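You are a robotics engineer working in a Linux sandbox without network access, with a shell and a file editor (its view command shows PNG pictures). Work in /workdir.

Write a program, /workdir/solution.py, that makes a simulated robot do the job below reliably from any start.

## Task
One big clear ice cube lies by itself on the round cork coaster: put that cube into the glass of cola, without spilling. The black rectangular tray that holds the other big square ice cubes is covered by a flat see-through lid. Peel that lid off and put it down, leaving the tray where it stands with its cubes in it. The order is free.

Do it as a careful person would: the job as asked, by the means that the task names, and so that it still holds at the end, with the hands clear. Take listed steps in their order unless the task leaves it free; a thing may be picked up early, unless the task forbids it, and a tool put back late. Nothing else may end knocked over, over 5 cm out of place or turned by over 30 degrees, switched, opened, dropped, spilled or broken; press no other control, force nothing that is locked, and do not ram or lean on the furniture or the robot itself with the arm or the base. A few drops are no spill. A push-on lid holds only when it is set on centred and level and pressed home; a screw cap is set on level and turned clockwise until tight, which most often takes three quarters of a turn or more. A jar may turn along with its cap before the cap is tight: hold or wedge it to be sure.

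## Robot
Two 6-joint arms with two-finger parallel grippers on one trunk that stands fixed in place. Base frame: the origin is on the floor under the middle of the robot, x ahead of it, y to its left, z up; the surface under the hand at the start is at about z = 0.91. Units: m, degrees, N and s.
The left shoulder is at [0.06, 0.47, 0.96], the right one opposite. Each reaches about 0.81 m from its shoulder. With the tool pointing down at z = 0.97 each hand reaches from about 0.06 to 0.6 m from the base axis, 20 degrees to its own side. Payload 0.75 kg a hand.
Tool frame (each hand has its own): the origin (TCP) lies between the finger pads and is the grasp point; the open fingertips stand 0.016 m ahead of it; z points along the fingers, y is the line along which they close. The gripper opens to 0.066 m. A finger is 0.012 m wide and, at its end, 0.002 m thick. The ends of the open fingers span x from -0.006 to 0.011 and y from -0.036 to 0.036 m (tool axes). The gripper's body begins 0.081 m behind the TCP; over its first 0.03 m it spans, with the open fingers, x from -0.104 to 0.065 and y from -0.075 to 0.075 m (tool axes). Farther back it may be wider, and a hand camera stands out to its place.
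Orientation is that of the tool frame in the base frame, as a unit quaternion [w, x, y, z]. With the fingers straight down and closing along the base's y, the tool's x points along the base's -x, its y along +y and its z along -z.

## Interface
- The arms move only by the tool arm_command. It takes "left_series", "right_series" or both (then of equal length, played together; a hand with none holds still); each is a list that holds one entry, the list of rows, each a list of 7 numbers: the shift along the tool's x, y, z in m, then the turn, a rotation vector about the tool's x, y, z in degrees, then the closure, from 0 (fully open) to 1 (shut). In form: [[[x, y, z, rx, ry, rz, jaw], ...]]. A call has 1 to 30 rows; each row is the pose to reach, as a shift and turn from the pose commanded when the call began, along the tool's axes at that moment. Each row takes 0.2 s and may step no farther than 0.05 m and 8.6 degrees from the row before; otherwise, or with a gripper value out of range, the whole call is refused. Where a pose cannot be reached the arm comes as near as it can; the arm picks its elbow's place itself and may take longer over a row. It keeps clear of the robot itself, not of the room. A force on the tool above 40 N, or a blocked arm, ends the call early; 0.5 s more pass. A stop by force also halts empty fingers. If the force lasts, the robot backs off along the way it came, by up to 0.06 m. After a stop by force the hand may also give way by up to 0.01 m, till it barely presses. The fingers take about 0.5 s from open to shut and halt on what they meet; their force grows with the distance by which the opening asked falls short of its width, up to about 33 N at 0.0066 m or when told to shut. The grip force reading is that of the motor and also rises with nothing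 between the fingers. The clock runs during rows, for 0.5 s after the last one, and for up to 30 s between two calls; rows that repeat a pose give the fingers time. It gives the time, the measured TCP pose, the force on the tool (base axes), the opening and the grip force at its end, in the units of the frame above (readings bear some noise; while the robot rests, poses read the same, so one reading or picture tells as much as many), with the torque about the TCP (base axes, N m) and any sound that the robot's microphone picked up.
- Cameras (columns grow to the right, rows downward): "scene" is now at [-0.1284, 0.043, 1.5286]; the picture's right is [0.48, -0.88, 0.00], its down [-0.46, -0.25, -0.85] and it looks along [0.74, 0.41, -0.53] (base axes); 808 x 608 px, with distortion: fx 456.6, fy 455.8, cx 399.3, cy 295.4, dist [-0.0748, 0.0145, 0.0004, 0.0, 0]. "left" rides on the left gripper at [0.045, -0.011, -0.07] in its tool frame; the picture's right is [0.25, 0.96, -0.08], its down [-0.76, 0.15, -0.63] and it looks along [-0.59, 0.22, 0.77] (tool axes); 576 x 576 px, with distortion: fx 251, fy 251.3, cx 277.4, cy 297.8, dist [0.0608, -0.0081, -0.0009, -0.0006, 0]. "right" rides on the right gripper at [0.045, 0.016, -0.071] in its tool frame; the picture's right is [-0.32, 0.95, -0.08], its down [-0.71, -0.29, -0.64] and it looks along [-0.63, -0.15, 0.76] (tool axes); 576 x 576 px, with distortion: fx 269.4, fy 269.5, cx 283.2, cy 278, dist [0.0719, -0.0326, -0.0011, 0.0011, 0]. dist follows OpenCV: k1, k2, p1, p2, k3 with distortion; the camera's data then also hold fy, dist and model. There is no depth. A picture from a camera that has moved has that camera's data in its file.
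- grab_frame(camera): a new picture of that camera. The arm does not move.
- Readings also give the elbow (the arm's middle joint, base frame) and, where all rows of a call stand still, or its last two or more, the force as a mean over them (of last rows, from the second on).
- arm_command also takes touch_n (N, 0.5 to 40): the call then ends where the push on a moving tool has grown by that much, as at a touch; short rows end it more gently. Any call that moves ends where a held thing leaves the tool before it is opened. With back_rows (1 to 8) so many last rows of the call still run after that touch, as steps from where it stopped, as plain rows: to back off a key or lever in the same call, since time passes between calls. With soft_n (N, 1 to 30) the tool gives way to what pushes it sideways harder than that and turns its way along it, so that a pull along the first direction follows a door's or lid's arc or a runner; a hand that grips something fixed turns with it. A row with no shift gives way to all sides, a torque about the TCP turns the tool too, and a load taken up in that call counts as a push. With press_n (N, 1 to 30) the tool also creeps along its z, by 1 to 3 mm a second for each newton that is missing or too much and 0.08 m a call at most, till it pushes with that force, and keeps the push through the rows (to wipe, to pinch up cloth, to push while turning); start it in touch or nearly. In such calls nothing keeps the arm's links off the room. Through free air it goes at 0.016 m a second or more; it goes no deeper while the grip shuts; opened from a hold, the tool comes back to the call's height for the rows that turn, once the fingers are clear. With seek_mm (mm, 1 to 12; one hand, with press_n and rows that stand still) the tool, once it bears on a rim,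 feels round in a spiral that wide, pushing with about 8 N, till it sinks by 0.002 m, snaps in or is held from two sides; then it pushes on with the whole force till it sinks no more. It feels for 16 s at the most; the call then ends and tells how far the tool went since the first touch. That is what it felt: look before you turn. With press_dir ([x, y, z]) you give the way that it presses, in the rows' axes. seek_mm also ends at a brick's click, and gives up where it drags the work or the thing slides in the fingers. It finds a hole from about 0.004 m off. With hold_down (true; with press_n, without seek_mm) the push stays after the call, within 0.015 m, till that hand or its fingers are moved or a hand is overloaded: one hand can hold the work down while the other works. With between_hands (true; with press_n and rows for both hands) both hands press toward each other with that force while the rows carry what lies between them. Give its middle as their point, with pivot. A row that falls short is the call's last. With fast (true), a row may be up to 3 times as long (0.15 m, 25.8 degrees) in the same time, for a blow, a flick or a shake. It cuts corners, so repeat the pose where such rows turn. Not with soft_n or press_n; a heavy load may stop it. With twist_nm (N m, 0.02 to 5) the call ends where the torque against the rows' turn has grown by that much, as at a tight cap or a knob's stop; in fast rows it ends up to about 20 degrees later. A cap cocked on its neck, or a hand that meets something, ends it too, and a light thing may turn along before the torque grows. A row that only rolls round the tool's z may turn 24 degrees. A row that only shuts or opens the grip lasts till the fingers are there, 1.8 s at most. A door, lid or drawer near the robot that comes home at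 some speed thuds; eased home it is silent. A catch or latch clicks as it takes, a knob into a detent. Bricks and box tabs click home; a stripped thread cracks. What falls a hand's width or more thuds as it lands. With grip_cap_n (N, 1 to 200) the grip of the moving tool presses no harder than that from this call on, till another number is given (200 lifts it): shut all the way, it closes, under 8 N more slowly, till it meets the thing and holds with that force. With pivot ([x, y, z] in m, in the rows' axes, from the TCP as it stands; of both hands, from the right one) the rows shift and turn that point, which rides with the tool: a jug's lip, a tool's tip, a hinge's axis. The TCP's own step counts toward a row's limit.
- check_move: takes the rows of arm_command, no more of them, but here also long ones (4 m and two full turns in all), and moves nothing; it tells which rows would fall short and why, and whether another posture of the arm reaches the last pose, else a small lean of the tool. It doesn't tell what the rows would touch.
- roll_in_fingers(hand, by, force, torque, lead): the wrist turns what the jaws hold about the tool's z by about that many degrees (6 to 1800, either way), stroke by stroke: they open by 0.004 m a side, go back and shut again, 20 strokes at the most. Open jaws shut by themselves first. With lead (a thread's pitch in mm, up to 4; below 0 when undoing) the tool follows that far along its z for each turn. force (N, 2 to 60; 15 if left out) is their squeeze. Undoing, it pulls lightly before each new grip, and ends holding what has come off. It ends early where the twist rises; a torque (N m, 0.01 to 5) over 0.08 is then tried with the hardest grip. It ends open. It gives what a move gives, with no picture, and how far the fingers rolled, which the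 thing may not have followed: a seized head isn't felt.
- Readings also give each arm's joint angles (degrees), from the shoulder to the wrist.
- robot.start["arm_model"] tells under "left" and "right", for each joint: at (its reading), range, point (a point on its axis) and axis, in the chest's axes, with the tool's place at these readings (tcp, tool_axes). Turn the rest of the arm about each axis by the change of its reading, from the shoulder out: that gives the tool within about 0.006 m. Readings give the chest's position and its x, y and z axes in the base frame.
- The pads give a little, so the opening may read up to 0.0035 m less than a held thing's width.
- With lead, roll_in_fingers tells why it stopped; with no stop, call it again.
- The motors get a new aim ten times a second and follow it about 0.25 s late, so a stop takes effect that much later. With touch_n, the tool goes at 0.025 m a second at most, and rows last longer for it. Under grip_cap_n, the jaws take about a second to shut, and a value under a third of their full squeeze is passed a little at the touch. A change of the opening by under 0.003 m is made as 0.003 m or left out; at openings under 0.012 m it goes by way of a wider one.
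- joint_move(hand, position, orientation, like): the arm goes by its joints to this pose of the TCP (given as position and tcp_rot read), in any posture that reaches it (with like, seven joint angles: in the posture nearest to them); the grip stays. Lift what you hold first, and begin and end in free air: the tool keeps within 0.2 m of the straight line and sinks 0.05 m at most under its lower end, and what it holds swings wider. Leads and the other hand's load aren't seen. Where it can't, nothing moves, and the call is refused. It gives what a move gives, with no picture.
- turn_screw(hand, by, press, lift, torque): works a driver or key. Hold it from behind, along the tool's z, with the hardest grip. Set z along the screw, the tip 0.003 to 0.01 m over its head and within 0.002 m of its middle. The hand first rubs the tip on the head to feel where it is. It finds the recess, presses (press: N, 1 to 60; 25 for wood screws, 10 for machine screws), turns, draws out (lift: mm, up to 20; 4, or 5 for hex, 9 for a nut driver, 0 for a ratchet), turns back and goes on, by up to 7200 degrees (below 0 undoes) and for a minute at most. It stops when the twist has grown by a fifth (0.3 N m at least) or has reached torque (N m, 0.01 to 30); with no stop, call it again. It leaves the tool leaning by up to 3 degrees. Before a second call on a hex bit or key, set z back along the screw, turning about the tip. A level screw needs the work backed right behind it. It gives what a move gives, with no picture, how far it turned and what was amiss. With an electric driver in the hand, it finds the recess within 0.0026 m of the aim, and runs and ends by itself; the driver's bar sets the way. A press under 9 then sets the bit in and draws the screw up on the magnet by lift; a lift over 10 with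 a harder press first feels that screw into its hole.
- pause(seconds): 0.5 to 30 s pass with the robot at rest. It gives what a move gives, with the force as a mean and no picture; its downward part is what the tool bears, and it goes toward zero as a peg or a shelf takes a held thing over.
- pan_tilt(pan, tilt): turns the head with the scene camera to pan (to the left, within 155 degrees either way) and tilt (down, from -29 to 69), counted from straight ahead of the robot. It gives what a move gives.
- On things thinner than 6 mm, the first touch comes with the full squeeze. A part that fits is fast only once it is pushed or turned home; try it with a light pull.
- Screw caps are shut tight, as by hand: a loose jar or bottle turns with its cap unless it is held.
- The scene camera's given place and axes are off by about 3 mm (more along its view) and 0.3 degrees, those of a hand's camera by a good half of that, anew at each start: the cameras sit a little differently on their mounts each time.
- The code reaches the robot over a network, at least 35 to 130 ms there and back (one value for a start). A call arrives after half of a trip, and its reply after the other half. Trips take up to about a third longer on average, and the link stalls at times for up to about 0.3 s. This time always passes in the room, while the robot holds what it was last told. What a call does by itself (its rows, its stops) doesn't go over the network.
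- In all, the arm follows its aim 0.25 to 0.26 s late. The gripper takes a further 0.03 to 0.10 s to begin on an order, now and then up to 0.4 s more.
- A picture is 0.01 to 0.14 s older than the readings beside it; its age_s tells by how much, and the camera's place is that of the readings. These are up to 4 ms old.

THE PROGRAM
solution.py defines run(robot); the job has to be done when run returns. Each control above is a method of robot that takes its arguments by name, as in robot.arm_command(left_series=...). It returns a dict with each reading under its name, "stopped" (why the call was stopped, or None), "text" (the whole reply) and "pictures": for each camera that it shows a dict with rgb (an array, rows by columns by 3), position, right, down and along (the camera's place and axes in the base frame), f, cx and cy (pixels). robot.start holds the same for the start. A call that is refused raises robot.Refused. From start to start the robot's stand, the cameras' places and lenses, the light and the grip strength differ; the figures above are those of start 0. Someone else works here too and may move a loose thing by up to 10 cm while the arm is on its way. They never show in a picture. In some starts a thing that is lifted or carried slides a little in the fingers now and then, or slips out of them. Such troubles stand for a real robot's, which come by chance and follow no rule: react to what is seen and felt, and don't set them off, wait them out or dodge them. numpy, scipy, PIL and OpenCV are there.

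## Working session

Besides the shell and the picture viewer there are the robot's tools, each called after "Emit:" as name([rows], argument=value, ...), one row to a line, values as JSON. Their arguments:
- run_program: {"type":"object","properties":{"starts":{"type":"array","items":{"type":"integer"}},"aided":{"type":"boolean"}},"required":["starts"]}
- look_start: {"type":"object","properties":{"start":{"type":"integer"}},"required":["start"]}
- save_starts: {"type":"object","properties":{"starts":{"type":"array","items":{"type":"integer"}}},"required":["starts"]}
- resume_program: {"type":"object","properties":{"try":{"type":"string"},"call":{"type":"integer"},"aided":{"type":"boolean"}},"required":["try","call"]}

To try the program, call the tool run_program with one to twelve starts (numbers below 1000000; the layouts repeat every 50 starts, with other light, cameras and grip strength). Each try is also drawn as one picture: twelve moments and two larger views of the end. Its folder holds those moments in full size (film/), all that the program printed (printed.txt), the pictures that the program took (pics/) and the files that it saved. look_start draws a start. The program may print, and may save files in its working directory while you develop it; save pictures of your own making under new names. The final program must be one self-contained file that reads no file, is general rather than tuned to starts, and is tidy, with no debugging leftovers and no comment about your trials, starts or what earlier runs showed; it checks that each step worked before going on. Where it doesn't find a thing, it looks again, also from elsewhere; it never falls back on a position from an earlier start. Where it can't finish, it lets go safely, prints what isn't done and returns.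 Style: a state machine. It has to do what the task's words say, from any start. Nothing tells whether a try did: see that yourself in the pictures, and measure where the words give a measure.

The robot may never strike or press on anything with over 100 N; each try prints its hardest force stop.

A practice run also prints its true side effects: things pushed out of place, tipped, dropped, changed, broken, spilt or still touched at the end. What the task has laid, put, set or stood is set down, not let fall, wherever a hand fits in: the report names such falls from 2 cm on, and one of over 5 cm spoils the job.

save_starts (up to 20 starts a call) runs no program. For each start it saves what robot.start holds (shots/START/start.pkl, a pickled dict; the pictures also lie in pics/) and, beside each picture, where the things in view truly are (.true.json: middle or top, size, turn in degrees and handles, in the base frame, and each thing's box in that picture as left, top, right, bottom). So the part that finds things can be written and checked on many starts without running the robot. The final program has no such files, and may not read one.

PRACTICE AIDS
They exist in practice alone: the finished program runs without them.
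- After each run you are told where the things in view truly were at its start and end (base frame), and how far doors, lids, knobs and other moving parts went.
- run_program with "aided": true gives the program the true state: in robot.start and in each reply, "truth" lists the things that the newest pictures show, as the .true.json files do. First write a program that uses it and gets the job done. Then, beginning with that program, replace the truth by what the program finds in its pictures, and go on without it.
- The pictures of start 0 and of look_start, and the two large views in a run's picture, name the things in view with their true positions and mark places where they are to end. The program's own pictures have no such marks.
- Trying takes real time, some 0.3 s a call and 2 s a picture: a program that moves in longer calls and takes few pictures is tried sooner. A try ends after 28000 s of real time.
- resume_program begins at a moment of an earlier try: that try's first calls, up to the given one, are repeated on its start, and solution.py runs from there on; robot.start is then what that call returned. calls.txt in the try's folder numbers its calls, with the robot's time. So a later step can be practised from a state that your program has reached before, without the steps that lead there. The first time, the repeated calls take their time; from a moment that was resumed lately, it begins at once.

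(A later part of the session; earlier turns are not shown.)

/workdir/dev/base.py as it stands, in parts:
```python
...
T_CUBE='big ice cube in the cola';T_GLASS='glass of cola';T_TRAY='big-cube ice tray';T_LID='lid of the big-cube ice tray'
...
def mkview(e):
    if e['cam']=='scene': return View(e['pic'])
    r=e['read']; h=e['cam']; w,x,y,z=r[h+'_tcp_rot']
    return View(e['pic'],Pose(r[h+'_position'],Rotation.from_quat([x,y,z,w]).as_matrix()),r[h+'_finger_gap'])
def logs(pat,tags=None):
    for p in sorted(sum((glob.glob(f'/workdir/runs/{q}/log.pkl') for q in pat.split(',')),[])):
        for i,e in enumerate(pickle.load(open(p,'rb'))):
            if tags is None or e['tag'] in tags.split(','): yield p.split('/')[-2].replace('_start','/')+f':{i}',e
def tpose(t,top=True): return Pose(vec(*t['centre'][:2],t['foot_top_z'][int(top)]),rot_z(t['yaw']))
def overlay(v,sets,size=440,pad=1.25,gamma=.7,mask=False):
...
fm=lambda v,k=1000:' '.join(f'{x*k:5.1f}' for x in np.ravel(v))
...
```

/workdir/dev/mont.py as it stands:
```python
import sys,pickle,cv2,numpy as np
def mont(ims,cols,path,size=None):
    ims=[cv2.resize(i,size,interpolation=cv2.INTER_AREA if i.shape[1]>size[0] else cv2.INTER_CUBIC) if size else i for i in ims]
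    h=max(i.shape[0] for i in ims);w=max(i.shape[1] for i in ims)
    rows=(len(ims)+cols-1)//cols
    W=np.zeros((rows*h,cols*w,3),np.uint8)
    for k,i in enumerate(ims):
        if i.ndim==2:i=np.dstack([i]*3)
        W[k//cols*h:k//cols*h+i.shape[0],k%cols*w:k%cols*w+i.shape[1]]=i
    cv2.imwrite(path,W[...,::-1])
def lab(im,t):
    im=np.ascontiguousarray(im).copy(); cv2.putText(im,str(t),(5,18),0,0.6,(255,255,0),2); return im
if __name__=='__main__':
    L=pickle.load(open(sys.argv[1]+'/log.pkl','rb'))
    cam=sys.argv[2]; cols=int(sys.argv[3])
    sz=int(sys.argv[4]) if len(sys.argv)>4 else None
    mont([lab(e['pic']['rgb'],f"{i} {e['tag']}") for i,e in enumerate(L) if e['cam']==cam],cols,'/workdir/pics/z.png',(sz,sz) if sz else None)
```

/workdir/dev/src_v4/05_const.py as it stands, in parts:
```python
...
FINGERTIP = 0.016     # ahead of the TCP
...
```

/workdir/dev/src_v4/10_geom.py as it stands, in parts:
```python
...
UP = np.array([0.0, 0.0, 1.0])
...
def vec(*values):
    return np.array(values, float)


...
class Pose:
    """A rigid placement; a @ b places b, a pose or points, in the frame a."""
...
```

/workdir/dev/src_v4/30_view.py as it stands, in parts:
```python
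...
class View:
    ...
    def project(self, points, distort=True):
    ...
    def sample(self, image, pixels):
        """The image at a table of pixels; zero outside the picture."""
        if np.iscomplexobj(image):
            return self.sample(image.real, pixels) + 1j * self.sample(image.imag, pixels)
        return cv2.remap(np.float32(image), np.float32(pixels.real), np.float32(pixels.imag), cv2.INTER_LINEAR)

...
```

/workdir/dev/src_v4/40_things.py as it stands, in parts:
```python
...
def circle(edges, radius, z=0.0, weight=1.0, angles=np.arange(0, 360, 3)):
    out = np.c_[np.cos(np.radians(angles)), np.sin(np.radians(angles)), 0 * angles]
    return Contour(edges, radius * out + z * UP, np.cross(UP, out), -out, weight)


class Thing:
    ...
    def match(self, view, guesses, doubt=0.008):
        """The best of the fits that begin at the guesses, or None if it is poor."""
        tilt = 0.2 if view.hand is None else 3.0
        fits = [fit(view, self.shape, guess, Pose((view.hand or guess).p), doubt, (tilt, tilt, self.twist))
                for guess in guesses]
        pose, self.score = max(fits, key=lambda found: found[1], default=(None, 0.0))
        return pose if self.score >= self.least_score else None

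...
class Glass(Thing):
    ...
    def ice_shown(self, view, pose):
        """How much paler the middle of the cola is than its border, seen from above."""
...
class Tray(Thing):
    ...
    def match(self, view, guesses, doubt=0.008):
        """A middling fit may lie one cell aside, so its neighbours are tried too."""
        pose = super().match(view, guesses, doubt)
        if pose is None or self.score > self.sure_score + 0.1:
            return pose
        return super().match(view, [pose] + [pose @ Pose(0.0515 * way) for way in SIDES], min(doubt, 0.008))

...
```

```bash
cd /workdir && cat src/60_job.py
```

```text
# ---------------------------------------------------------------- the job

# Ways of the lower fingertip: mm along the tray and above its top, and the hand's lean in degrees.
LID_SIGHTS = [(-140, 100, 55), (-120, 45, 55), (-112, -5, 55)]
LID_PEEL = [(-58, 30, 55), (-47, 38, 52), (-35, 42, 50), (-35, 50, 50), (-35, 55, 50), (-35, 59, 50), (-24, 62, 50),
            (-12, 65, 50), (0, 70, 50), (0, 75, 50), (0, 80, 50), (0, 85, 50), (0, 90, 50), (2, 96, 50), (5, 102, 52),
            (9, 108, 55), (15, 114, 58), (24, 120, 62), (34, 127, 66), (42, 136, 70)]
LID_LIFT = [(42, 150, 72), (40, 168, 72)]
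LID_SCOOP = [(-70, 15, 35), (-69, -5, 35), (-58, -6, 48), (-40, -4, 56), (-36, 8, 60), (-20, 12, 65)]
# The same about the place on the counter where the lid is to lie.
LID_LAY = [(10, 170, 52), (10, 135, 50), (0, 110, 48), (-25, 85, 45), (-50, 55, 43), (-65, 30, 40), (-72, 18, 38)]
LID_LEAVE = [(-75, 14, 25), (-82, 16, 20), (-100, 50, 20)]


def lip_pose(frame, x, z, lean, gap=0.0):
    """The hand with one finger over the other and the lower one's tip at x, z (mm) of the frame."""
    R = tool_axes(0, lean, 90)
    return frame @ Pose(vec(x, 0, z) / 1000 - R @ [0, -gap / 2, FINGERTIP], R)


def backed(hand, by):
    return hand @ Pose([0, 0, -by])


def pointing(point, R, back):
    """The hand with these axes, that far back from a point."""
    return backed(Pose(point, R), back)


class State(Enum):
    BEGIN = auto()
    CHOOSE = auto()
    FIND_CUBE = auto()
    SEEK_CUBE = auto()
    TAKE_CUBE = auto()
    FIND_GLASS = auto()
    RELEASE_CUBE = auto()
    CALM_COLA = auto()
    CHECK_GLASS = auto()
    FIND_TRAY = auto()
    CATCH_LID = auto()
    SCOOP_LID = auto()
    PEEL_LID = auto()
    FREE_LID = auto()
    LAY_LID = auto()
    CHECK_TRAY = auto()
    BACK_OFF = auto()
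    LET_GO = auto()
    RETIRE = auto()
    END = auto()


AFTER_SETBACK = {State.BACK_OFF: State.CHOOSE, State.LET_GO: State.RETIRE, State.RETIRE: State.END}


class Job:
    """The state machine. Each state is the method of its name, which returns the next state or raises Setback."""

    def __init__(self, robot):
        self.robot, self.bench = robot, Bench(robot)
        self.arm = self.bench.arm
        self.cube_tries, self.lid_tries = 7, 5
        self.cube_done = self.lid_off = self.lid_laid = False
        self.stray = None                # the cube, once it is looked for off the coaster
        self.seen = self.votes = None    # the latest sight of the coaster or the stray cube
        self.cube = None                 # the cube's pose by that sight
        self.grasp = self.held = None    # the hand where it took the cube, and the cube in the hand
        self.rim = self.axes = None      # the latest sight of the glass, and the hand's axes over it
        self.top = self.watch = None     # the latest sight of the tray
        self.covered = None              # the inspection of the tray before the lid is touched
        self.bare = 0                    # cells of the tray that the lid no longer covers
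        self.peeled = 0                  # steps of the peel that are done

    def run(self):
        state = State.BEGIN
        while state is not State.END:
            try:
                state = getattr(self, state.name.lower())()
            except (Setback, self.robot.Refused) as trouble:
                print(f"{state.name}: {trouble}")
                state = AFTER_SETBACK.get(state, State.BACK_OFF)
        if not self.cube_done:
            print("Not done: the ice cube is not in the cola.")
        if not self.lid_laid:
            print(f"Not done: the lid is not {'put down' if self.lid_off else 'peeled off'}.")

    def begin(self):
        self.arm.take_hold()
        self.bench.watcher.take_hold()
        self.bench.park(self.bench.watcher)
        return State.CHOOSE

    def choose(self):
        bench = self.bench
        if self.axes is not None and not self.holds_cube():
            return State.CHECK_GLASS
        if not self.cube_done and self.cube_tries > 0:
            self.cube_tries -= 1
            bench.survey(bench.coaster, bench.glass)
            return State.FIND_GLASS if self.holds_cube() else State.FIND_CUBE
        if not self.lid_laid and self.lid_tries > 0 and not self.holds_cube():
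            self.lid_tries -= 1
            if self.holds_lid():
                return State.LAY_LID if self.lid_off else State.PEEL_LID
            if not self.lid_off:
                bench.survey(bench.tray)
                return State.FIND_TRAY
        return State.LET_GO

    # ------------------------------------------------------------ the cube

    def holds_cube(self):
        return abs(self.arm.gap - CUBE) < 0.004 and self.arm.opening < self.arm.gap - 0.0015

    def see_cube(self):
        """Places the cube by one more picture and tells whether that is beyond doubt."""
        before = self.seen
        view, self.seen = self.bench.sight(self.stray or self.bench.coaster, before)
        shift = np.inf if before is None else np.linalg.norm(self.seen.p - before.p)
        if self.stray:
            self.cube = self.seen
            return shift < 0.012
        if shift > 0.025:
            self.votes = CubeVotes()
        self.votes.add(view, self.seen)
        on_coaster, score, lead = self.votes.best()
        self.cube, count = self.seen @ on_coaster, self.votes.count
        return count > 1 and score > 0.1 + 0.2 / count and lead > 0.16 / count

    def close_in(self, middle):
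        """Looks for the cube at a place from ever nearer and from both sides; tells whether it is there."""
        bench, self.seen = self.bench, None
        for swing, back in ((0, 0.1), (0, 0.06), (25, 0.06), (-25, 0.06)):
            options = [(lean + abs(yaw - swing), pointing(middle, tool_axes(bench.bearing(middle) + yaw, lean), back))
                       for lean in range(5, 66, 5) for yaw in (swing, swing / 2)]
            bench.shift_to(bench.easiest(options, lambda hand: [hand], bench.coaster))
            if self.see_cube():
                return True
            middle = self.cube.p if self.stray else self.seen.p + CUBE / 2 * UP
        return False

    def find_cube(self):
        self.stray = None
        return State.TAKE_CUBE if self.close_in(self.bench.coaster.pose.p + CUBE / 2 * UP) else State.SEEK_CUBE

    def seek_cube(self):
        self.stray = StrayCube()
        for place in self.bench.newcomers()[:4]:
            self.stray.pose = Pose(place)
            with suppress(DeadEnd):
                if self.close_in(place):
                    return State.TAKE_CUBE
        raise Setback("the ice cube is nowhere to be seen")

    def take_cube(self):
        """Takes the cube by two faces, as upright as the arm allows; skewed fingers go deeper and turn it."""
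        arm, bench, cube = self.arm, self.bench, self.cube
        level = np.eye(3) if self.stray else self.seen.R
        bearing = bench.bearing(cube.p)
        faces = [wrap(heading(axis) + quarter - bearing, 360)
                 for axis in cube.R.T if abs(axis[2]) < 0.4 for quarter in (-90, 90)]
        options = []
        for face, skew, lean in itertools.product(faces, range(0, 25, 3), range(5, 61, 5)):
            R = level @ tool_axes(bearing + face - np.sign(face) * skew, lean)
            ahead = CUBE_AHEAD - 0.0007 * min(skew, 9)
            options.append((lean + 2.5 * skew + 0.1 * abs(face), pointing(cube.p, R, ahead)))
        grasp = bench.easiest(options, lambda hand: [backed(hand, by) for by in (0, 0.022, 0.045)], bench.coaster)
        bench.shift_to(backed(grasp, 0.045))
        self.see_cube()
        metres, degrees = cube.distance(self.cube)
        if metres > 0.025 or abs(wrap(degrees, 90)) > 20:
            raise Setback("the ice cube does not lie as it seemed to")
        self.grasp = grasp.shifted(self.cube.p - cube.p)
        x, _, z = min(cube.R.T @ grasp.R, key=lambda axis: abs(axis[1]))
        self.held = Pose(grasp.inv() @ cube.p, turn([0, np.arctan2(x, z), 0]))
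        arm.move(backed(self.grasp, 0.028), self.grasp, step=0.008)
        arm.grip(0, rows=5, grip_cap_n=12)
        if not self.holds_cube():
            raise Setback("the fingers did not close on the cube's faces")
        arm.move(backed(self.grasp, 0.01).shifted(0.015 * UP), step=0.008)
        return State.FIND_GLASS

    def over_glass(self, height, point=(0, 0, FINGERTIP)):
        """The hand with a point of the tool that high over the middle of the rim."""
        return Pose(self.rim.p + height * UP - self.axes @ point, self.axes)

    def find_glass(self):
        arm, bench, glass = self.arm, self.bench, self.bench.glass
        self.rim, before = glass.pose, None
        for height in (0.06, 0.035, 0.035, 0.035):
            ends = [self.rim.p + z * UP for z in (height, -0.04)]
            options = [(1.5 * lean, tool_axes(bench.bearing(self.rim.p), lean)) for lean in range(0, 51, 3)]
            self.axes = bench.easiest(options, lambda axes: [pointing(end, axes, CUBE_AHEAD) for end in ends], glass)
            if before is None:
                bench.travel(arm, self.over_glass(height, self.held.p), hanging=0.045)
            else:
                arm.move(self.over_glass(height, self.held.p), step=0.012)
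            if not self.holds_cube():
                raise Setback("the cube has slipped out of the fingers")
            view, self.rim = bench.sight(glass, before)
            if before and np.linalg.norm(before.p - self.rim.p) < 0.008:
                self.held.p = held_cube(view, self.held)
                return State.RELEASE_CUBE
            before = self.rim
        raise Setback("the views of the glass do not agree")

    def dip(self, depth, step, gaps=()):
        """The fingers go through the gaps, narrow, and then go that deep into the glass, on past a stop."""
        arm = self.arm
        for first in (gaps, ()):
            path = arm.plan([self.over_glass(-depth)], step) or [arm.q]
            with arm.past_stops():
                arm.follow([arm.q] * len(first) + path, [*first] + [NARROW] * len(path), grip_cap_n=200)
                break

    def release_cube(self):
        """Left to itself, a cube this big can go on rocking until the cola slops over, so it is held down at once."""
        arm = self.arm
        arm.move(*(self.over_glass(height, self.held.p) for height in (0.03, 0.002 - self.held.p[2])), step=0.005)
        with arm.past_stops():
            arm.grip(arm.gap - 0.0025, rows=1)
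        self.dip(0.04, 0.01, (CUBE + 0.0055, NARROW))
        return State.CALM_COLA

    def cola_calms(self):
        """Watches the cola until it is still, or until the waves prove to last."""
        waves = []
        for _ in range(7):
            waves.append(self.bench.glass.waves([self.arm.look() for _ in range(3)], self.rim))
            if len(waves) > 1 and (max(waves[-2:]) < 0.04 or min(waves[-2:]) > 0.4):
                break
            time.sleep(0.3)
        return waves[-1] < 0.15

    def calm_cola(self):
        """Keeps the cube under, just off the bottom, until the cola is calm; then lets it up slowly."""
        for rounds_left in reversed(range(8)):
            self.arm.lift_off(0.002)
            self.arm.wait(1)
            if self.cola_calms() or not rounds_left:
                self.dip(0.004, 0.001)
                if self.cola_calms() or not rounds_left:
                    break
            self.dip(0.042, 0.01)
        self.arm.move(self.over_glass(0.015), step=0.008)
        return State.CHECK_GLASS

    def check_glass(self):
        glass, post, self.axes = self.bench.glass, self.over_glass(0.04), None
        self.bench.travel(self.arm, post)
        self.arm.grip(MAX_GAP, rows=1)
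        view = self.arm.look()
        if glass.ice_shown(view, glass.match(view, [self.rim]) or self.rim) > 0.9:
            self.cube_done, glass.level = True, glass.iced_level
        return State.CHOOSE

    # ------------------------------------------------------------ the lid

    def holds_lid(self):
        """Before the peel a thick grip means the tray's flange, later on the lid's own lip."""
        return self.arm.opening == 0 and 0.0008 < self.arm.gap < (LIP if self.peeled else SHEET)

    def inspect_tray(self):
        """Looks into the tray, always from the same side and distance."""
        bench = self.bench
        for _ in range(2):
            expected = bench.tray.pose
            bench.travel(self.arm, lip_pose(expected, *LID_SIGHTS[0], MAX_GAP), opening=MAX_GAP, grip_cap_n=200)
            view, self.top = bench.sight(bench.tray)
            if bench.tray.pose is expected:
                break
        return bench.tray.inspect(view, self.top)

    def find_tray(self):
        shown = self.inspect_tray()
        self.covered = self.covered or shown
        self.bare = np.sum(shown.blackness > self.covered.blackness + 0.45)
        if self.bare >= 5:
            self.lid_off = True
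            return State.CHOOSE
        self.watch = TrayWatch(self.bench)
        if self.bare and self.peeled:
            return State.SCOOP_LID
        self.peeled = 0
        return State.CATCH_LID

    def tip(self, x, z):
        return lip_pose(self.top, x, z, 55, 0.03)

    def leave_lip(self):
        self.arm.move(self.tip(-67, 10), opening=0.03, rest=3)
        self.arm.move(self.tip(-72, 4), self.tip(-105, 4), step=0.004)

    def catch_lid(self):
        """The lower finger slides up the tray's end wall and past its flange, taking the lid's lip along."""
        arm, bench = self.arm, self.bench
        for wall in (-79, -77, -80):
            for sight in LID_SIGHTS[1:]:
                arm.move(lip_pose(self.top, *sight, MAX_GAP), opening=MAX_GAP)
                before, self.top = self.top, bench.sight(bench.tray, self.top)[1]
                if np.linalg.norm(before.p - self.top.p) > 0.025:
                    raise Setback("the tray has been moved")
            arm.move(self.tip(-100, -15), opening=0.03, step=0.008)
            self.watch.note_rest()
            arm.move(self.tip(wall, -15), step=0.003)
            for more in range(5):
                arm.move(self.tip(wall - 0.5 * more, 15 + 3 * more), step=0.001, rest=5)
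                if (self.watch.pitch() or 0) < 2.2:
                    break
            for _ in range(2):
                arm.move(self.tip(-67, 10), opening=0.03, step=0.003)
                arm.move(lip_pose(self.top, -66, 16, 55), opening=0, rest=4)
                if arm.gap < SHEET:
                    break
            if self.holds_lid():
                return State.PEEL_LID
            self.leave_lip()
        raise Setback("the lid's lip does not come between the fingers")

    def scoop_lid(self):
        """A lid that has fallen back lies short of the near end; the lower finger gets under it from a cell."""
        arm = self.arm
        if np.linalg.norm(self.top.p - self.covered.place) > 0.027:
            print("Another attempt on the lid could push the tray out of place.")
            return State.RETIRE
        self.watch.note_rest()
        self.top = self.top @ Pose([0, 0.0235, 0])
        sooner = 0.005 * (self.lid_tries % 3)  # each new attempt sets in at another spot
        lane = self.top @ Pose([0.026 * (self.bare - 1) - sooner, 0, 0])
        arm.move(*(lip_pose(lane, *waypoint, 0.04) for waypoint in LID_SCOOP), opening=0.04, step=0.003)
        arm.move(lip_pose(lane, -20, 18, 65), opening=0, rest=4)
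        if not self.holds_lid():
            raise Setback("the fallen lid's edge does not come between the fingers")
        self.peeled = sum(x < -20 for x, _, _ in LID_PEEL)
        return State.PEEL_LID

    def peel_lid(self):
        """Pulls the lid up and over step by step, against any slide of the tray; waits where the tray rises."""
        arm, patience = self.arm, 400
        for waypoint in LID_PEEL[self.peeled:]:
            against = Pose([-np.clip(self.watch.slide, -0.02, 0.02), 0, 0])
            arm.move(lip_pose(self.top @ against, *waypoint), step=0.002)
            for _ in range(15):
                if not self.holds_lid():
                    raise Setback("the lid has slipped out of the fingers")
                pitch = self.watch.pitch()
                if pitch is None:
                    arm.wait(15)
                if abs(pitch or 0) < 3 or patience <= 0:
                    break
                arm.wait(6)
                patience -= 6
            self.peeled += 1
        return State.FREE_LID

    def free_lid(self):
        """The lid's far end can stay hooked under the flange, so it is swung about a corner before it is lifted."""
        def pitch_at(frame, waypoint):
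            self.arm.move(lip_pose(frame, *waypoint), step=0.002)
            return self.watch.pitch() or 0

        top = self.top @ Pose([np.clip(self.watch.slide, -0.02, 0.02), 0, 0])
        way = np.copysign(1, self.bench.bearing(top.p) - heading(top.R[:, 0]))
        for swing in way * vec(10, 20, -12, 26):
            corner = Pose(Tray.half * [1, np.sign(swing), 0])
            swung = top @ corner @ Pose(R=rot_z(swing)) @ corner.inv()
            if self.arm.plan([lip_pose(swung, *waypoint) for waypoint in LID_LIFT]):
                resting = pitch_at(swung, LID_PEEL[-1])
                if all(abs(pitch_at(swung, waypoint) - resting) < 2.5 for waypoint in LID_LIFT):
                    self.lid_off = True
                    return State.LAY_LID
                self.arm.move(lip_pose(swung, *LID_PEEL[-1]), step=0.002)
        raise Setback("the lid's far end does not come free")

    def lid_place(self):
        """A frame on bare counter, on the arm's side of the tray, in which the lid can be laid."""
        bench = self.bench
        views = [bench.overviews[-1], bench.head_view()]
        sheet = np.array([[(x, y, 0) for x in np.linspace(-0.1, 0.13, 24)] for y in np.linspace(-0.065, 0.065, 14)])
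        options = []
        for x, y, swing in itertools.product(np.arange(-0.06, 0.13, 0.02), np.arange(0.14, 0.43, 0.02), (-25, 0, 25)):
            middle = bench.foot(bench.tray.pose @ vec(x, y, 0))
            place = Pose(middle, rot_z(bench.bearing(middle) + swing))
            room = bench.clearance(place @ sheet)
            if room > 0.02:
                cost = 100 * np.hypot(x, y) + 0.2 * abs(swing) + 500 * max(0, 0.05 - room)
                options.append((cost + 60 * (1 - bench.bare_share(place @ sheet, views)), place))
        return bench.easiest(options, lambda frame: [lip_pose(frame, *point) for point in LID_LAY + LID_LEAVE])

    def lay_down(self, place):
        """Sets the hanging lid on its far edge, draws it out flat and slips the lower finger from under it."""
        arm = self.arm
        self.bench.travel(arm, lip_pose(place, *LID_LAY[0]), hanging=0.15, step=0.05)
        if not self.holds_lid():
            raise Setback("the lid has slipped out of the fingers")
        arm.move(*(lip_pose(place, *point) for point in LID_LAY[1:]), step=0.006)
        arm.move(lip_pose(place, *LID_LAY[-1], 0.024), opening=0.024, step=0.004, rest=3)
        arm.move(*(lip_pose(place, *point, 0.024) for point in LID_LEAVE), step=0.004)

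    def lay_lid(self):
        self.lay_down(self.lid_place())
        self.arm.grip(0, rows=1)
        if self.holds_lid():
            raise Setback("the lid clings to the fingers")
        self.lid_laid = True
        return State.CHECK_TRAY

    def check_tray(self):
        shown = self.inspect_tray()
        if np.median(shown.blackness - self.covered.blackness) < 0.15:
            self.lid_laid = False
            raise Setback("the tray is still covered")
        if np.linalg.norm(shown.place - self.covered.place) > 0.05:
            print("The tray no longer stands where it stood.")
        if shown.cubes < self.covered.cubes:
            print("Not all of the cubes are to be seen in the tray.")
        return State.CHOOSE

    # ------------------------------------------------------------ leaving

    def back_off(self):
        arm = self.arm
        arm.take_hold()
        self.bench.watcher.take_hold()
        if self.holds_lid():
            return State.CHOOSE
        self.lid_off = self.lid_laid
        if not self.holds_cube():
            arm.grip(min(arm.gap + 0.008, MAX_GAP), rows=1)
        arm.move(backed(arm.aim, 0.04), step=0.008)
        return State.CHOOSE

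    def let_go(self):
        """What is still in the hand goes back to where it was taken from."""
        arm = self.arm
        if self.holds_cube():
            clear = backed(self.grasp, 0.02).shifted(0.02 * UP)
            self.bench.travel(arm, clear, hanging=0.045)
            arm.move(self.grasp, step=0.005)
            arm.grip(MAX_GAP, rows=1)
            arm.move(clear, step=0.008)
            return State.CHOOSE
        if self.holds_lid() and self.lid_off:
            self.lay_down(self.top)
        elif self.holds_lid():
            arm.move(*(lip_pose(self.top, *waypoint) for waypoint in LID_PEEL[self.peeled::-1]), step=0.005)
            self.leave_lip()
        return State.RETIRE

    def retire(self):
        self.bench.park(self.bench.watcher)
        self.bench.park(self.arm)
        return State.END


def run(robot):
    Job(robot).run()
```

```bash
cd /workdir && cat dev/devx.py dev/full.py dev/x15.py dev/x4.py; python3 - <<'P'
exec(open('dev/base.py').read())
L=pickle.load(open('runs/085_start3131/log.pkl','rb'))
for i,e in enumerate(L): print(i,e['tag'],e['cam'],[k for k in e if k not in('pic','read')])
P
```

```text
import pickle, os, re, json
np.set_printoptions(precision=4, suppress=True, linewidth=160)
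MAX_GAP=0.066
T_CUBE='big ice cube in the cola';T_GLASS='glass of cola';T_TRAY='big-cube ice tray';T_LID='lid of the big-cube ice tray'
class Spy:
    """wraps robot, logs pictures and truth"""
    def __init__(s,robot):
        s.r=robot; s.start=robot.start; s.Refused=robot.Refused; s.log=[]; s.truth={}; s.last=robot.start; s.tag=''
        s.note(robot.start); s.n=int(re.search(r'start(\d+)',os.getcwd())[1]); s.T0=dict(s.truth)
    def note(s,rep):
        for t in rep.get('truth') or []: s.truth[t['name']]=t
        if 'left_position' in rep: s.last=rep
        for cam,pic in rep.get('pictures',{}).items():
            s.log.append(dict(tag=s.tag,cam=cam,pic=pic,read={k:v for k,v in s.last.items() if k not in('pictures','truth','text')},truth=dict(s.truth)))
        return rep
    def __getattr__(s,name):
        f=getattr(s.r,name)
        return lambda **kw: s.note(f(**kw))
    def shot(s,cam,tag=''):
        s.tag=tag; return s.grab_frame(camera=cam)
    def save(s): pickle.dump(s.log,open('log.pkl','wb'))


_f=lambda v:' '.join(f'{x:.0f}' for x in np.ravel(v))
def instrument(r,job):
    out=open('say.txt','w'); st={'s':''}
    def say(t): print(f"{job.arm.reading['time']:4.0f} {st['s']:12s} {t}",file=out,flush=True)
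    def tp(n,top=1):
        t=r.truth[n]; return Pose(vec(*t['centre'][:2],t['foot_top_z'][top]),rot_z(wrap(t['yaw'],180)))
    def status():
        a=job.arm; T=r.truth; s=f"g{a.gap*1000:.1f} el{np.degrees(a.q[2]):.0f} F{a.reading['left_ft_force'][2]:.0f}"
        try:
            if 'lid' in st['s'] or 'tray' in st['s']:
                t0=r.T0[T_TRAY]; F=Pose(np.array(t0['centre'])+[0,0,.0255],rot_z(wrap(t0['yaw'],180)))
                loc=lambda n,F: f"{_f(F.inv()@T[n]['centre']*1000)} y{wrap(T[n]['yaw']-heading(F.R[:,0]),180):.0f} t{T[n]['tilt']} [{_f((np.array(T[n]['foot_top_z'])-F.p[2])*1000)}]"
                s+=f" tip {_f((st.get('place') if st['s']=='lay_lid' else job.top).inv()@(a.pose@[0,-a.gap/2,.016])*1000)} | tray {loc(T_TRAY,F)} | lid {loc(T_LID,st.get('place') if st['s']=='lay_lid' else F)}"
            else:
                c=T[T_CUBE]; s+=f" cube in tool {_f(a.pose.inv()@c['centre']*1000)} y{wrap(c['yaw']-heading(a.pose.R[:,1]),90):.0f} t{c['tilt']} lean {np.degrees(np.arccos(min(1,-a.pose.R[2,2]))):.0f} | cube-rim {_f((vec(*c['centre'])-tp(T_GLASS).p)*1000)}"
        except Exception as e: pass
        return s
    for S in State:
        n=S.name.lower()
        if hasattr(job,n):
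            def w(f=getattr(job,n),n=n):
                st['s']=r.tag=n
                try: return f()
                except Exception as e: say(f'!!! {e!r}'[:200]); raise
            setattr(job,n,w)
    def after(obj,name,msg):
        f=getattr(obj,name)
        def w(*a,**k):
            v=f(*a,**k)
            try: m=msg(v,*a,**k)
            except Exception as e: m=f'{name} ? {e!r}'
            if m: say(m)
            return v
        setattr(obj,name,w)
    N={'ice cube':T_CUBE,'coaster':'coaster','glass of cola':T_GLASS,'ice tray':T_TRAY}
    err=lambda t,P: f"err {_f((P.p-tp(N[t.name]).p)*1000)}" if N[t.name] in r.truth else f'at {_f(P.p*1000)}'
    after(job.arm,'send',lambda v,*a,**k: status())
    after(job.arm,'wait',lambda v,*a,**k: 'wait '+status())
    after(job.bench,'spot',lambda v,t,view: f"spot {t.name} {'hand' if view.hand else 'head'} {t.score:.2f} {err(t,t.pose) if v else 'NO'} r{t.radius*1000:.1f} #{len(r.log)-1}")
    after(job.bench,'sight',lambda v,t,*a: f"sight {t.name} {t.score:.2f} {err(t,v[1])} #{len(r.log)-1}")
    after(CubeVotes,'add',lambda v,s,*a: (lambda b: f"votes {_f(b[0].p*1000)} y{heading(b[0].R[:,0]):.0f} {b[1]:.2f} lead {b[2]:.2f}"+(f" true y{r.truth[T_CUBE]['yaw']%90:.0f}" if T_CUBE in r.truth else ''))(s.best()))
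    after(Glass,'ice_shown',lambda v,*a: f'ice {v:.2f}')
    def m(v,s,views,pose):
        if T_CUBE not in r.truth: return f"waves {v:.2f}"
        A=np.array([[*(vec(*e['truth'][T_CUBE]['centre'])-e['truth'][T_GLASS]['centre'])[:2]*1000,e['truth'][T_CUBE]['tilt']] for e in r.log[-3:]])
        return f"waves {v:.2f} ({_f(A.mean(0))}~{np.ptp(A[:,:2],axis=0).max():.0f})"
    after(Glass,'waves',m)
    after(Tray,'inspect',lambda v,*a: f'inspect {np.round(v[0],1)} {v[1]}')
    after(TrayWatch,'pitch',lambda v,s: f'pitch {v and round(v,1)} {s.slide*1000:.0f} #{len(r.log)-1}')
    after(TrayWatch,'note_rest',lambda v,s: f'rest {s.tray.score:.2f} {s.resting and err(s.tray,s.resting)} #{len(r.log)-1}')
    after(job,'lid_place',lambda v: (st.update(place=v),f'place {_f(job.bench.tray.pose.inv()@v.p*1000)} y{heading(v.R[:,0]):.0f}')[1])
    after(job.bench,'newcomers',lambda v: 'new '+' | '.join(_f(p*1000) for p in v)+f" true {r.truth.get(T_CUBE,{}).get('centre')} #{len(r.log)-1}")
    after(job,'retire',lambda v: job.bench.head_view() and 'end')
    return say,after
def run(robot):
    r=Spy(robot); job=Job(r); say,after=instrument(r,job)
    if 'tweak' in globals(): tweak(r,job,say,after)
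    try: job.run()
    finally: r.save()
def run(robot):
    r=Spy(robot); job=Job(r); a=job.arm; a.take_hold(); g=job.bench.glass; home=a.aim
    def show(tag):
        r.truth.pop(T_CUBE,None); v=a.look(); G=r.truth[T_GLASS]; c=r.truth.get(T_CUBE)
        P=g.match(v,[Pose(vec(*G['centre'][:2],G['foot_top_z'][1]))],.012)
        print(tag,c and (_f((vec(*c['centre'])-vec(*G['centre'][:2],G['foot_top_z'][1]))*1000),c['tilt']),P and round(g.ice_shown(v,P),2))
    show('now'); a.wait(10); show('later')
    for d in ([.04,0,0],[0,.03,0],[0,-.03,0],[-.02,0,0]):
        a.move(home.shifted(vec(*d))); show(d)
    r.save()
def tweak(r,job,say,after):
    job.lid_laid=True; job.retire=lambda: State.END
    rng=np.random.default_rng(r.n); drops=list(rng.uniform(.05,.55,2)); fg=job.find_glass
    def f():
        if not drops: return fg()
        a=job.arm; fol=a.follow; k=drops.pop()
        def cut(path,**o):
            a.follow=fol; n=int(len(path)*(.15+k)); fol(path[:n+2],opening=[0]*n+[.046]*2); raise Setback('dropped on purpose')
        a.follow=cut; return fg()
    job.find_glass=f
0  left ['tag', 'cam', 'truth']
1  left ['tag', 'cam', 'truth']
2  left ['tag', 'cam', 'truth']
3  left ['tag', 'cam', 'truth']
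4  left ['tag', 'cam', 'truth']
5  left ['tag', 'cam', 'truth']
6  left ['tag', 'cam', 'truth']
```

```bash
cd /workdir && ls runs | wc -l; ls runs/*/log.pkl | wc -l; du -sh runs; nproc; free -g; grep -l "check_glass" dev/*.py; ls runs | tr '\n' ' '
```

```text
274
244
13G	runs
2
               total        used        free      shared  buff/cache   available
Mem:               3           0           3           0           0           3
Swap:              0           0           0
dev/final_v4.py
dev/sm.py
dev/t29.py
dev/u12.py
dev/u7.py
003_start0 004_start0 004_start5 005_start0 005_start5 006_start0 007_start0 008_start5 009_start5 010_start5 011_start5 012_start1 012_start2 012_start3 013_start5 014_start0 014_start19 014_start2 014_start4 015_start1 015_start12 015_start2 015_start25 015_start4 015_start9 016_start1 016_start25 016_start9 017_start1 017_start25 017_start5 018_start1 018_start25 018_start5 019_start5 020_start5 021_start5 022_start101 022_start104 022_start151 022_start154 022_start201 022_start204 022_start51 022_start54 023_start0 023_start2 023_start5 023_start6 024_start0 024_start2 024_start4 025_start53 025_start56 025_start58 025_start61 025_start63 025_start65 025_start66 025_start69 025_start72 025_start75 025_start77 025_start84 026_start116 026_start16 026_start166 026_start216 026_start66 027_start115 027_start16 027_start69 028_start250 028_start253 028_start265 029_start251 029_start252 029_start254 029_start256 029_start262 029_start266 029_start269 029_start274 030_start251 031_start251 032_start251 033_start251 034_start251 035_start251 036_start300 036_start301 036_start312 036_start325 036_start329 036_start334 036_start350 036_start351 036_start362 036_start400 036_start401 036_start412 037_start251 038_start251 039_start251 040_start251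 041_start250 041_start251 041_start262 041_start334 041_start351 041_start452 041_start453 041_start455 041_start457 041_start458 041_start460 041_start461 042_start251 042_start334 042_start351 042_start452 042_start453 042_start461 042_start465 042_start469 042_start472 042_start474 043_start262 043_start269 043_start452 043_start474 043_start506 043_start513 044_start474 045_start262 045_start269 045_start452 045_start474 045_start506 045_start513 046_start452 047_start522 048_start500 048_start507 048_start524 048_start532 049_start500 050_start607 050_start608 050_start610 050_start611 050_start614 050_start616 050_start617 050_start618 050_start620 050_start622 051_start622 052_start620 053_start620 054_start616 054_start620 055_start622 056_start715 056_start721 056_start723 056_start726 056_start727 056_start728 056_start730 056_start731 056_start733 056_start735 056_start736 056_start737 057_start721 058_start721 059_start721 060_start721 060_start731 060_start733 060_start735 060_start750 060_start751 060_start752 060_start754 060_start769 060_start770 060_start774 060_start777 061_start733 062_start733 063_start769 064_start721 065_start769 066_start733 067_start769 068_start733 069_start733 069_start769 069_start783 069_start811 069_start819 069_start820 069_start821 069_start824 069_start833 069_start869 069_start870 069_start871 070_start900 070_start903 070_start909 070_start916 070_start923 071_start622 071_start727 071_start731 071_start733 072_start1002 072_start1016 072_start1019 072_start1027 072_start452 072_start616 072_start617 072_start727 073_start1100 073_start1103 073_start1104 073_start1111 073_start1112 073_start1116 073_start1120 073_start1124 073_start1125 073_start1129 073_start1132 073_start1134 074_start1400 074_start1451 074_start1504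 074_start1562 074_start1625 074_start1679 074_start1732 075_start1504 076_start1562 077_start1625 078_start1504 079_start1562 080_start1625 081_start1763 081_start1805 081_start1870 081_start1929 081_start1962 081_start2009 082_start1854 082_start1870 082_start1975 083_start3006 083_start3014 083_start3021 083_start38 083_start39 083_start40 084_start3101 084_start3116 084_start3119 084_start3123 084_start3131 084_start3136 085_start3131 
```

```bash
cd /workdir && cat dev/u12.py; cat > dev/v1.py <<'P'
exec(open('dev/base.py').read())
out=[]
def pol(v,P,lev):
    R=np.arange(0,0.040,0.001); A=np.array([circle('',r,lev).points for r in R]); px=v.project(P@A)
    return v.sample(v.light,px),v.sample(v.warmth,px),v.sample(v.free,px)
import itertools
src=itertools.chain(logs('04[1-9]*,05*,06*,07*,08[0-2]*','check_glass'),logs('085*'))
for n,e in src:
    if e['cam']!='left' or e['read']['left_finger_gap']<0.06: continue
    v=mkview(e); g=Glass()
    guess=Pose(v.hand@vec(0,0,FINGERTIP)-0.04*UP) if T_GLASS not in e['truth'] or not n.startswith('085') else tpose(e['truth'][T_GLASS])
    P=g.match(v,[guess]) or guess; s0=g.score
    g2=Glass(); g2.level=g2.iced_level; P2=g2.match(v,[guess]) or guess; s1=g2.score
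    T=e['truth']; d=None
    if T_CUBE in T and T_GLASS in T: d=vec(*T[T_CUBE]['centre'])-tpose(T[T_GLASS]).p
    out.append(dict(n=n,ice=g.ice_shown(v,P),ice2=g.ice_shown(v,P2),s0=s0,s1=s1,d=d,pol=pol(v,P2,-.02),im=overlay(v,[(P2@circle('',.0412).points,None)],160,1.05),dp=(P.p-guess.p,P2.p-guess.p)))
pickle.dump(out,open('pics/ice.pkl','wb')); print(len(out))
P
time python3 dev/v1.py
```

```text
exec(open('dev/base.py').read())
ims=[]
for run in sys.argv[1].split(','):
    L=[(n,e) for n,e in logs(run,'take_cube,find_glass,calm_cola,check_glass')]
    for n,e in (L[:4]+L[-1:]):
        v=mkview(e); ims.append(lab(np.ascontiguousarray(np.uint8(255*(v.rgb/255)**.7)[40:360,110:430]),n))
mont(ims,5,Z)
127
real	0m56.646s
user	1m24.134s
sys	0m2.786s
```

```bash
cd /workdir && cat > dev/v2.py <<'P'
exec(open('dev/base.py').read())
O=pickle.load(open('pics/ice.pkl','rb'))
O.sort(key=lambda o:o['ice'])
ims=[]
for o in O[:30]+O[30::12]:
    L,W,F=o['pol']
    lm=np.percentile(L[[4,8,12]],35)-np.percentile(L[[27,30]],20)
    print(o['n'].ljust(14),f"ice {o['ice']:.2f} {o['ice2']:.2f} light {lm:.2f} s {o['s0']:.2f} {o['s1']:.2f} Lmid {np.median(L[:13]):.2f} Lb {np.percentile(L[[27,30]],20):.2f} Wmid {np.median(W[:13]):.2f}",'' if o['d'] is None else fm(o['d']),'|',fm(o['dp'][0]),'|',fm(o['dp'][1]))
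    ims.append(lab(o['im'],o['n']))
mont(ims[:32],8,Z)
P
python3 dev/v2.py
```

```text
049/500:7      ice -0.12 -0.03 light -0.09 s 0.76 0.44 Lmid -1.63 Lb -1.56 Wmid 0.56  37.0 -181.0 -19.0 |  -2.2  -8.7   7.1 |  -2.1  -4.8 -15.6
048/532:12     ice -0.11 -0.06 light -0.15 s 0.74 0.42 Lmid -1.66 Lb -1.51 Wmid 0.57 -111.0 -398.0 -66.0 |   5.6  -1.6   2.8 |   7.3  -0.1 -15.4
048/500:7      ice -0.11 -0.03 light -0.09 s 0.74 0.43 Lmid -1.65 Lb -1.58 Wmid 0.54   7.0 -71.0 -72.0 |  -1.4  -7.8   7.8 |  -1.1  -3.6 -14.1
048/532:7      ice -0.11 -0.08 light -0.13 s 0.75 0.40 Lmid -1.60 Lb -1.48 Wmid 0.54 -110.0 -397.0 -66.0 |   5.7  -1.7   2.9 |   5.7  -1.7 -15.0
049/500:17     ice -0.10 -0.09 light -0.12 s 0.76 0.48 Lmid -1.64 Lb -1.52 Wmid 0.58  39.0 -117.0 -72.0 |  -1.2  -8.4   6.5 |  -1.2  -8.4   6.8
048/524:17     ice -0.08 0.00 light -0.04 s 0.72 0.43 Lmid -1.63 Lb -1.64 Wmid 0.65  12.0 -241.0 -19.0 |  -3.6   1.0  -0.5 |  -3.3   1.6 -22.0
048/524:7      ice -0.07 0.06 light -0.01 s 0.70 0.35 Lmid -1.68 Lb -1.70 Wmid 0.65  14.0 -240.0 -19.0 |  -4.3   1.5  -1.1 |  -3.8   4.4 -23.3
048/507:18     ice 0.00 0.03 light 0.05 s 0.74 0.49 Lmid -1.59 Lb -1.64 Wmid 0.47   4.0 -310.0 -71.0 |   7.6  -5.0  -6.2 |   6.1  -4.2 -27.3
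048/507:7      ice 0.02 0.06 light 0.06 s 0.75 0.50 Lmid -1.58 Lb -1.64 Wmid 0.46  -6.0 -353.0 -66.0 |   9.4  -4.6  -7.5 |   7.8  -3.8 -29.6
047/522:26     ice 0.03 0.02 light 0.01 s 0.72 0.45 Lmid -1.25 Lb -1.46 Wmid 0.60 -51.0 -125.0 -72.0 |  -4.2  -4.0   5.4 |  -4.2  -4.1   6.0
047/522:8      ice 0.03 0.01 light 0.03 s 0.70 0.45 Lmid -1.26 Lb -1.45 Wmid 0.59  28.0 -108.0 -66.0 |  -1.9  -3.4   4.5 |  -2.0  -3.4   5.3
085/3131:6     ice 0.07 0.37 light 0.72 s 0.41 0.64 Lmid -1.12 Lb -1.88 Wmid 1.18  -2.0  -6.0 -56.0 |   5.3   3.2   7.0 |   1.1  -0.4  -4.9
085/3131:5     ice 0.08 0.25 light 0.59 s 0.42 0.66 Lmid -1.14 Lb -1.77 Wmid 1.32  -2.0  -6.0 -56.0 |   8.0   2.1  -4.2 |   1.6   0.8  -4.6
048/500:142    ice 0.20 0.20 light 0.16 s 0.10 0.14 Lmid -0.15 Lb -0.37 Wmid 0.04 196.0 -117.0 -83.0 |   0.0   0.0   0.0 |   0.0   0.0   0.0
085/3131:2     ice 0.34 0.34 light 0.74 s 0.57 0.70 Lmid -1.15 Lb -1.91 Wmid 1.27  -2.0  -6.0 -56.0 |   1.6  -0.2  -3.7 |   0.6  -0.7  -5.2
085/3131:1     ice 0.35 0.34 light 0.74 s 0.56 0.70 Lmid -1.14 Lb -1.90 Wmid 1.28  -2.0  -6.0 -56.0 |   1.6  -0.6  -4.4 |   0.7  -0.6  -5.2
085/3131:3     ice 0.35 0.38 light 0.74 s 0.57 0.66 Lmid -1.09 Lb -1.83 Wmid 1.23  -2.0  -6.0 -56.0 |   1.3   0.4  -3.7 |   1.1  -0.1  -5.8
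085/3131:4     ice 0.35 0.33 light 0.74 s 0.52 0.61 Lmid -1.09 Lb -1.84 Wmid 1.24  -2.0  -6.0 -56.0 |   2.1  -0.1  -2.9 |   2.1  -1.4  -4.4
085/3131:0     ice 0.40 0.37 light 0.76 s 0.57 0.70 Lmid -1.12 Lb -1.89 Wmid 1.27  -2.0  -6.0 -56.0 |   1.5  -0.2  -3.7 |   0.7  -0.6  -5.2
073/1103:21    ice 1.33 2.72 light 1.53 s 0.42 0.64 Lmid -0.16 Lb -1.71 Wmid -0.02  |   3.3   0.3   8.7 |  -0.6  -0.3   2.4
041/461:45     ice 1.59 2.06 light 1.36 s 0.44 0.55 Lmid -0.14 Lb -1.52 Wmid 0.02  -3.0  -2.0 -43.0 |   0.1   3.4   8.5 |  -1.6   3.6  -1.6
072/617:22     ice 1.90 2.00 light 1.50 s 0.44 0.72 Lmid -0.50 Lb -1.99 Wmid 0.02   1.0   6.0 -42.0 |   5.9  -0.4  -4.0 |  -0.2  -0.2   1.1
050/616:9      ice 1.90 1.83 light 1.38 s 0.47 0.64 Lmid -0.09 Lb -1.86 Wmid 0.03  |  -1.0  -1.9  -2.0 |   0.1  -0.5  -0.7
056/726:18     ice 1.94 1.99 light 1.49 s 0.50 0.77 Lmid -0.52 Lb -2.01 Wmid 0.03  |   5.5  -1.6  -6.7 |  -0.6  -0.7  -0.2
050/617:9      ice 1.95 1.95 light 1.42 s 0.52 0.73 Lmid -0.53 Lb -1.96 Wmid 0.03  |  -0.6  -0.6   1.1 |  -0.5  -0.3   1.6
069/821:21     ice 1.96 1.91 light 1.45 s 0.56 0.72 Lmid -0.48 Lb -2.06 Wmid 0.08  -2.0  -4.0 -47.0 |   0.7   1.3   1.1 |   0.6   1.0   1.6
073/1124:21    ice 1.96 2.01 light 1.49 s 0.50 0.77 Lmid -0.38 Lb -1.87 Wmid 0.05  |  -1.3  -1.5   3.1 |  -0.5  -0.9   2.0
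041/250:21     ice 1.97 2.15 light 1.45 s 0.40 0.67 Lmid -0.51 Lb -1.97 Wmid 0.02   3.0  -8.0 -42.0 |   3.2   0.1  -7.0 |  -2.5  -1.6  -8.4
056/731:15     ice 2.00 2.03 light 1.36 s 0.54 0.71 Lmid -0.39 Lb -1.97 Wmid 0.10  |  -2.1   0.9   0.4 |  -1.2   0.7   2.2
045/262:15     ice 2.07 2.11 light 1.51 s 0.54 0.70 Lmid -0.43 Lb -1.94 Wmid 0.06   6.0   2.0 -41.0 |  -1.5  -1.5   1.5 |  -0.9  -0.8   0.4
045/506:15     ice 2.08 2.09 light 1.53 s 0.43 0.60 Lmid -0.46 Lb -2.00 Wmid -0.00   1.0  -2.0 -43.0 |  -1.4   3.5  -2.1 |  -1.1   3.3   1.0
071/727:10     ice 2.20 2.25 light 1.53 s 0.41 0.72 Lmid -0.62 Lb -2.16 Wmid 0.03   3.0   3.0 -42.0 |   5.7  -1.2  -3.6 |  -0.8  -0.9   2.3
042/461:21     ice 2.25 2.25 light 1.61 s 0.54 0.69 Lmid -0.21 Lb -1.84 Wmid 0.02   3.0  -1.0 -42.0 |   2.7   2.5 -11.2 |   1.6   2.7  -7.6
042/334:15     ice 2.34 2.37 light 1.55 s 0.48 0.69 Lmid -0.46 Lb -2.02 Wmid 0.03   2.0  -4.0 -42.0 |   0.6  -2.1 -12.3 |   0.5  -2.0 -11.0
069/819:22     ice 2.41 2.70 light 1.66 s 0.51 0.78 Lmid -0.27 Lb -1.94 Wmid 0.03   0.0   3.0 -42.0 |   0.8  -3.1  21.5 |  -1.0  -1.3   1.0
041/458:27     ice 2.50 2.52 light 1.56 s 0.50 0.65 Lmid -0.36 Lb -1.93 Wmid 0.07  -4.0  -6.0 -42.0 |  -1.8   2.1  -7.3 |  -1.4   1.2  -4.0
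042/251:15     ice 2.58 2.60 light 1.67 s 0.52 0.71 Lmid -0.36 Lb -2.04 Wmid 0.03   1.0  -7.0 -41.0 |   1.3  -0.5 -11.3 |   1.1  -0.5 -11.0
050/608:15     ice 2.68 2.69 light 1.71 s 0.47 0.66 Lmid -0.18 Lb -1.90 Wmid -0.02  |   1.1   2.1  -1.3 |   0.9   1.5  -0.1
070/916:25     ice 3.10 3.16 light 2.18 s 0.52 0.68 Lmid 0.33 Lb -1.89 Wmid -0.08  -1.0   5.0 -42.0 |  -0.2  -3.0  -3.9 |   0.3  -1.1  -0.6
```

View /workdir/pics/z.png

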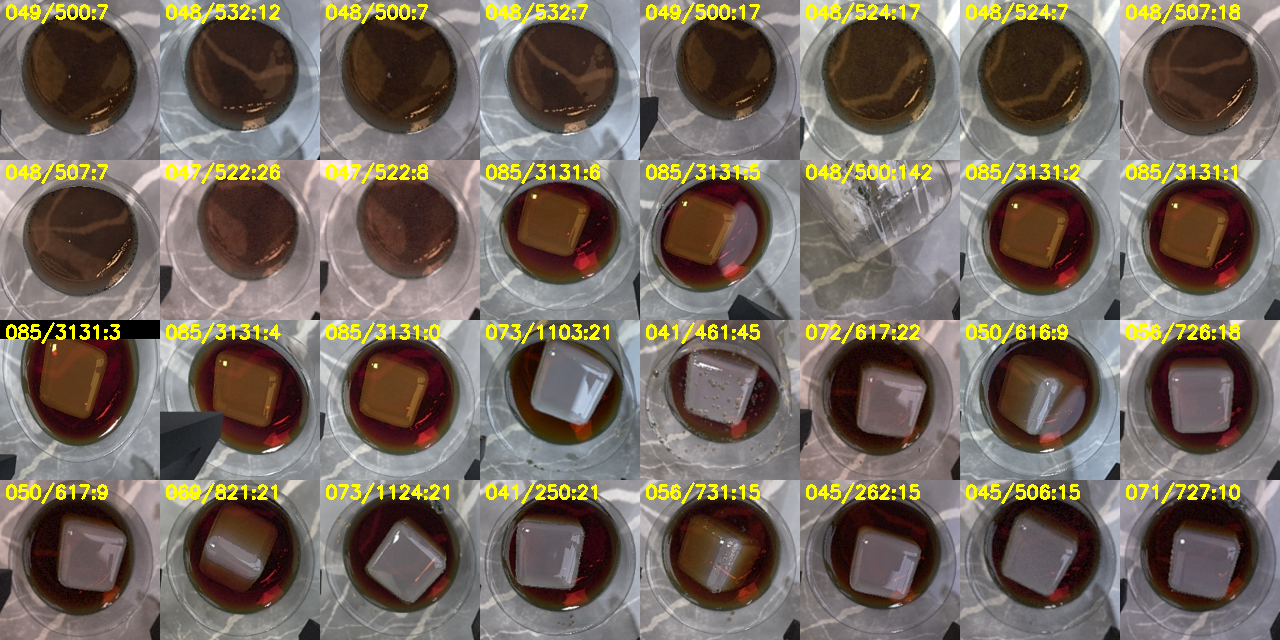

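```bash
cd /workdir && cat dev/p.py && python3 - <<'P'
exec(open('dev/base.py').read())
O=pickle.load(open('pics/ice.pkl','rb'))
v=sorted((round(float(np.percentile(o['pol'][0][[4,8,12]],35)-np.percentile(o['pol'][0][[27,30]],20)),2),o['n'],round(o['s1'],2)) for o in O)
print(v[:30])
P
diff -r src dev/src_v4 && echo same
```

```text
def sub(path, old, new, n=1):
    s=open(path).read()
    assert s.count(old)==n, (path, old, s.count(old))
    open(path,'w').write(s.replace(old,new))
def between(path,a,b,new):
    s=open(path).read(); i=s.index(a); j=s.index(b,i); open(path,'w').write(s[:i]+new+s[j:])
[(-0.15, '048/532:12', 0.42), (-0.13, '048/532:7', 0.4), (-0.12, '049/500:17', 0.48), (-0.09, '048/500:7', 0.43), (-0.09, '049/500:7', 0.44), (-0.04, '048/524:17', 0.43), (-0.01, '048/524:7', 0.35), (0.01, '047/522:26', 0.45), (0.03, '047/522:8', 0.45), (0.05, '048/507:18', 0.49), (0.06, '048/507:7', 0.5), (0.16, '048/500:142', 0.14), (0.59, '085/3131:5', 0.66), (0.72, '085/3131:6', 0.64), (0.74, '085/3131:1', 0.7), (0.74, '085/3131:2', 0.7), (0.74, '085/3131:3', 0.66), (0.74, '085/3131:4', 0.61), (0.76, '085/3131:0', 0.7), (1.33, '050/611:15', 0.7), (1.36, '041/461:45', 0.55), (1.36, '056/731:15', 0.71), (1.38, '050/616:9', 0.64), (1.42, '050/617:9', 0.73), (1.43, '060/721:19', 0.69), (1.43, '073/1132:21', 0.7), (1.45, '041/250:21', 0.67), (1.45, '069/821:21', 0.72), (1.46, '041/460:18', 0.69), (1.48, '073/1100:21', 0.67)]
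same
```

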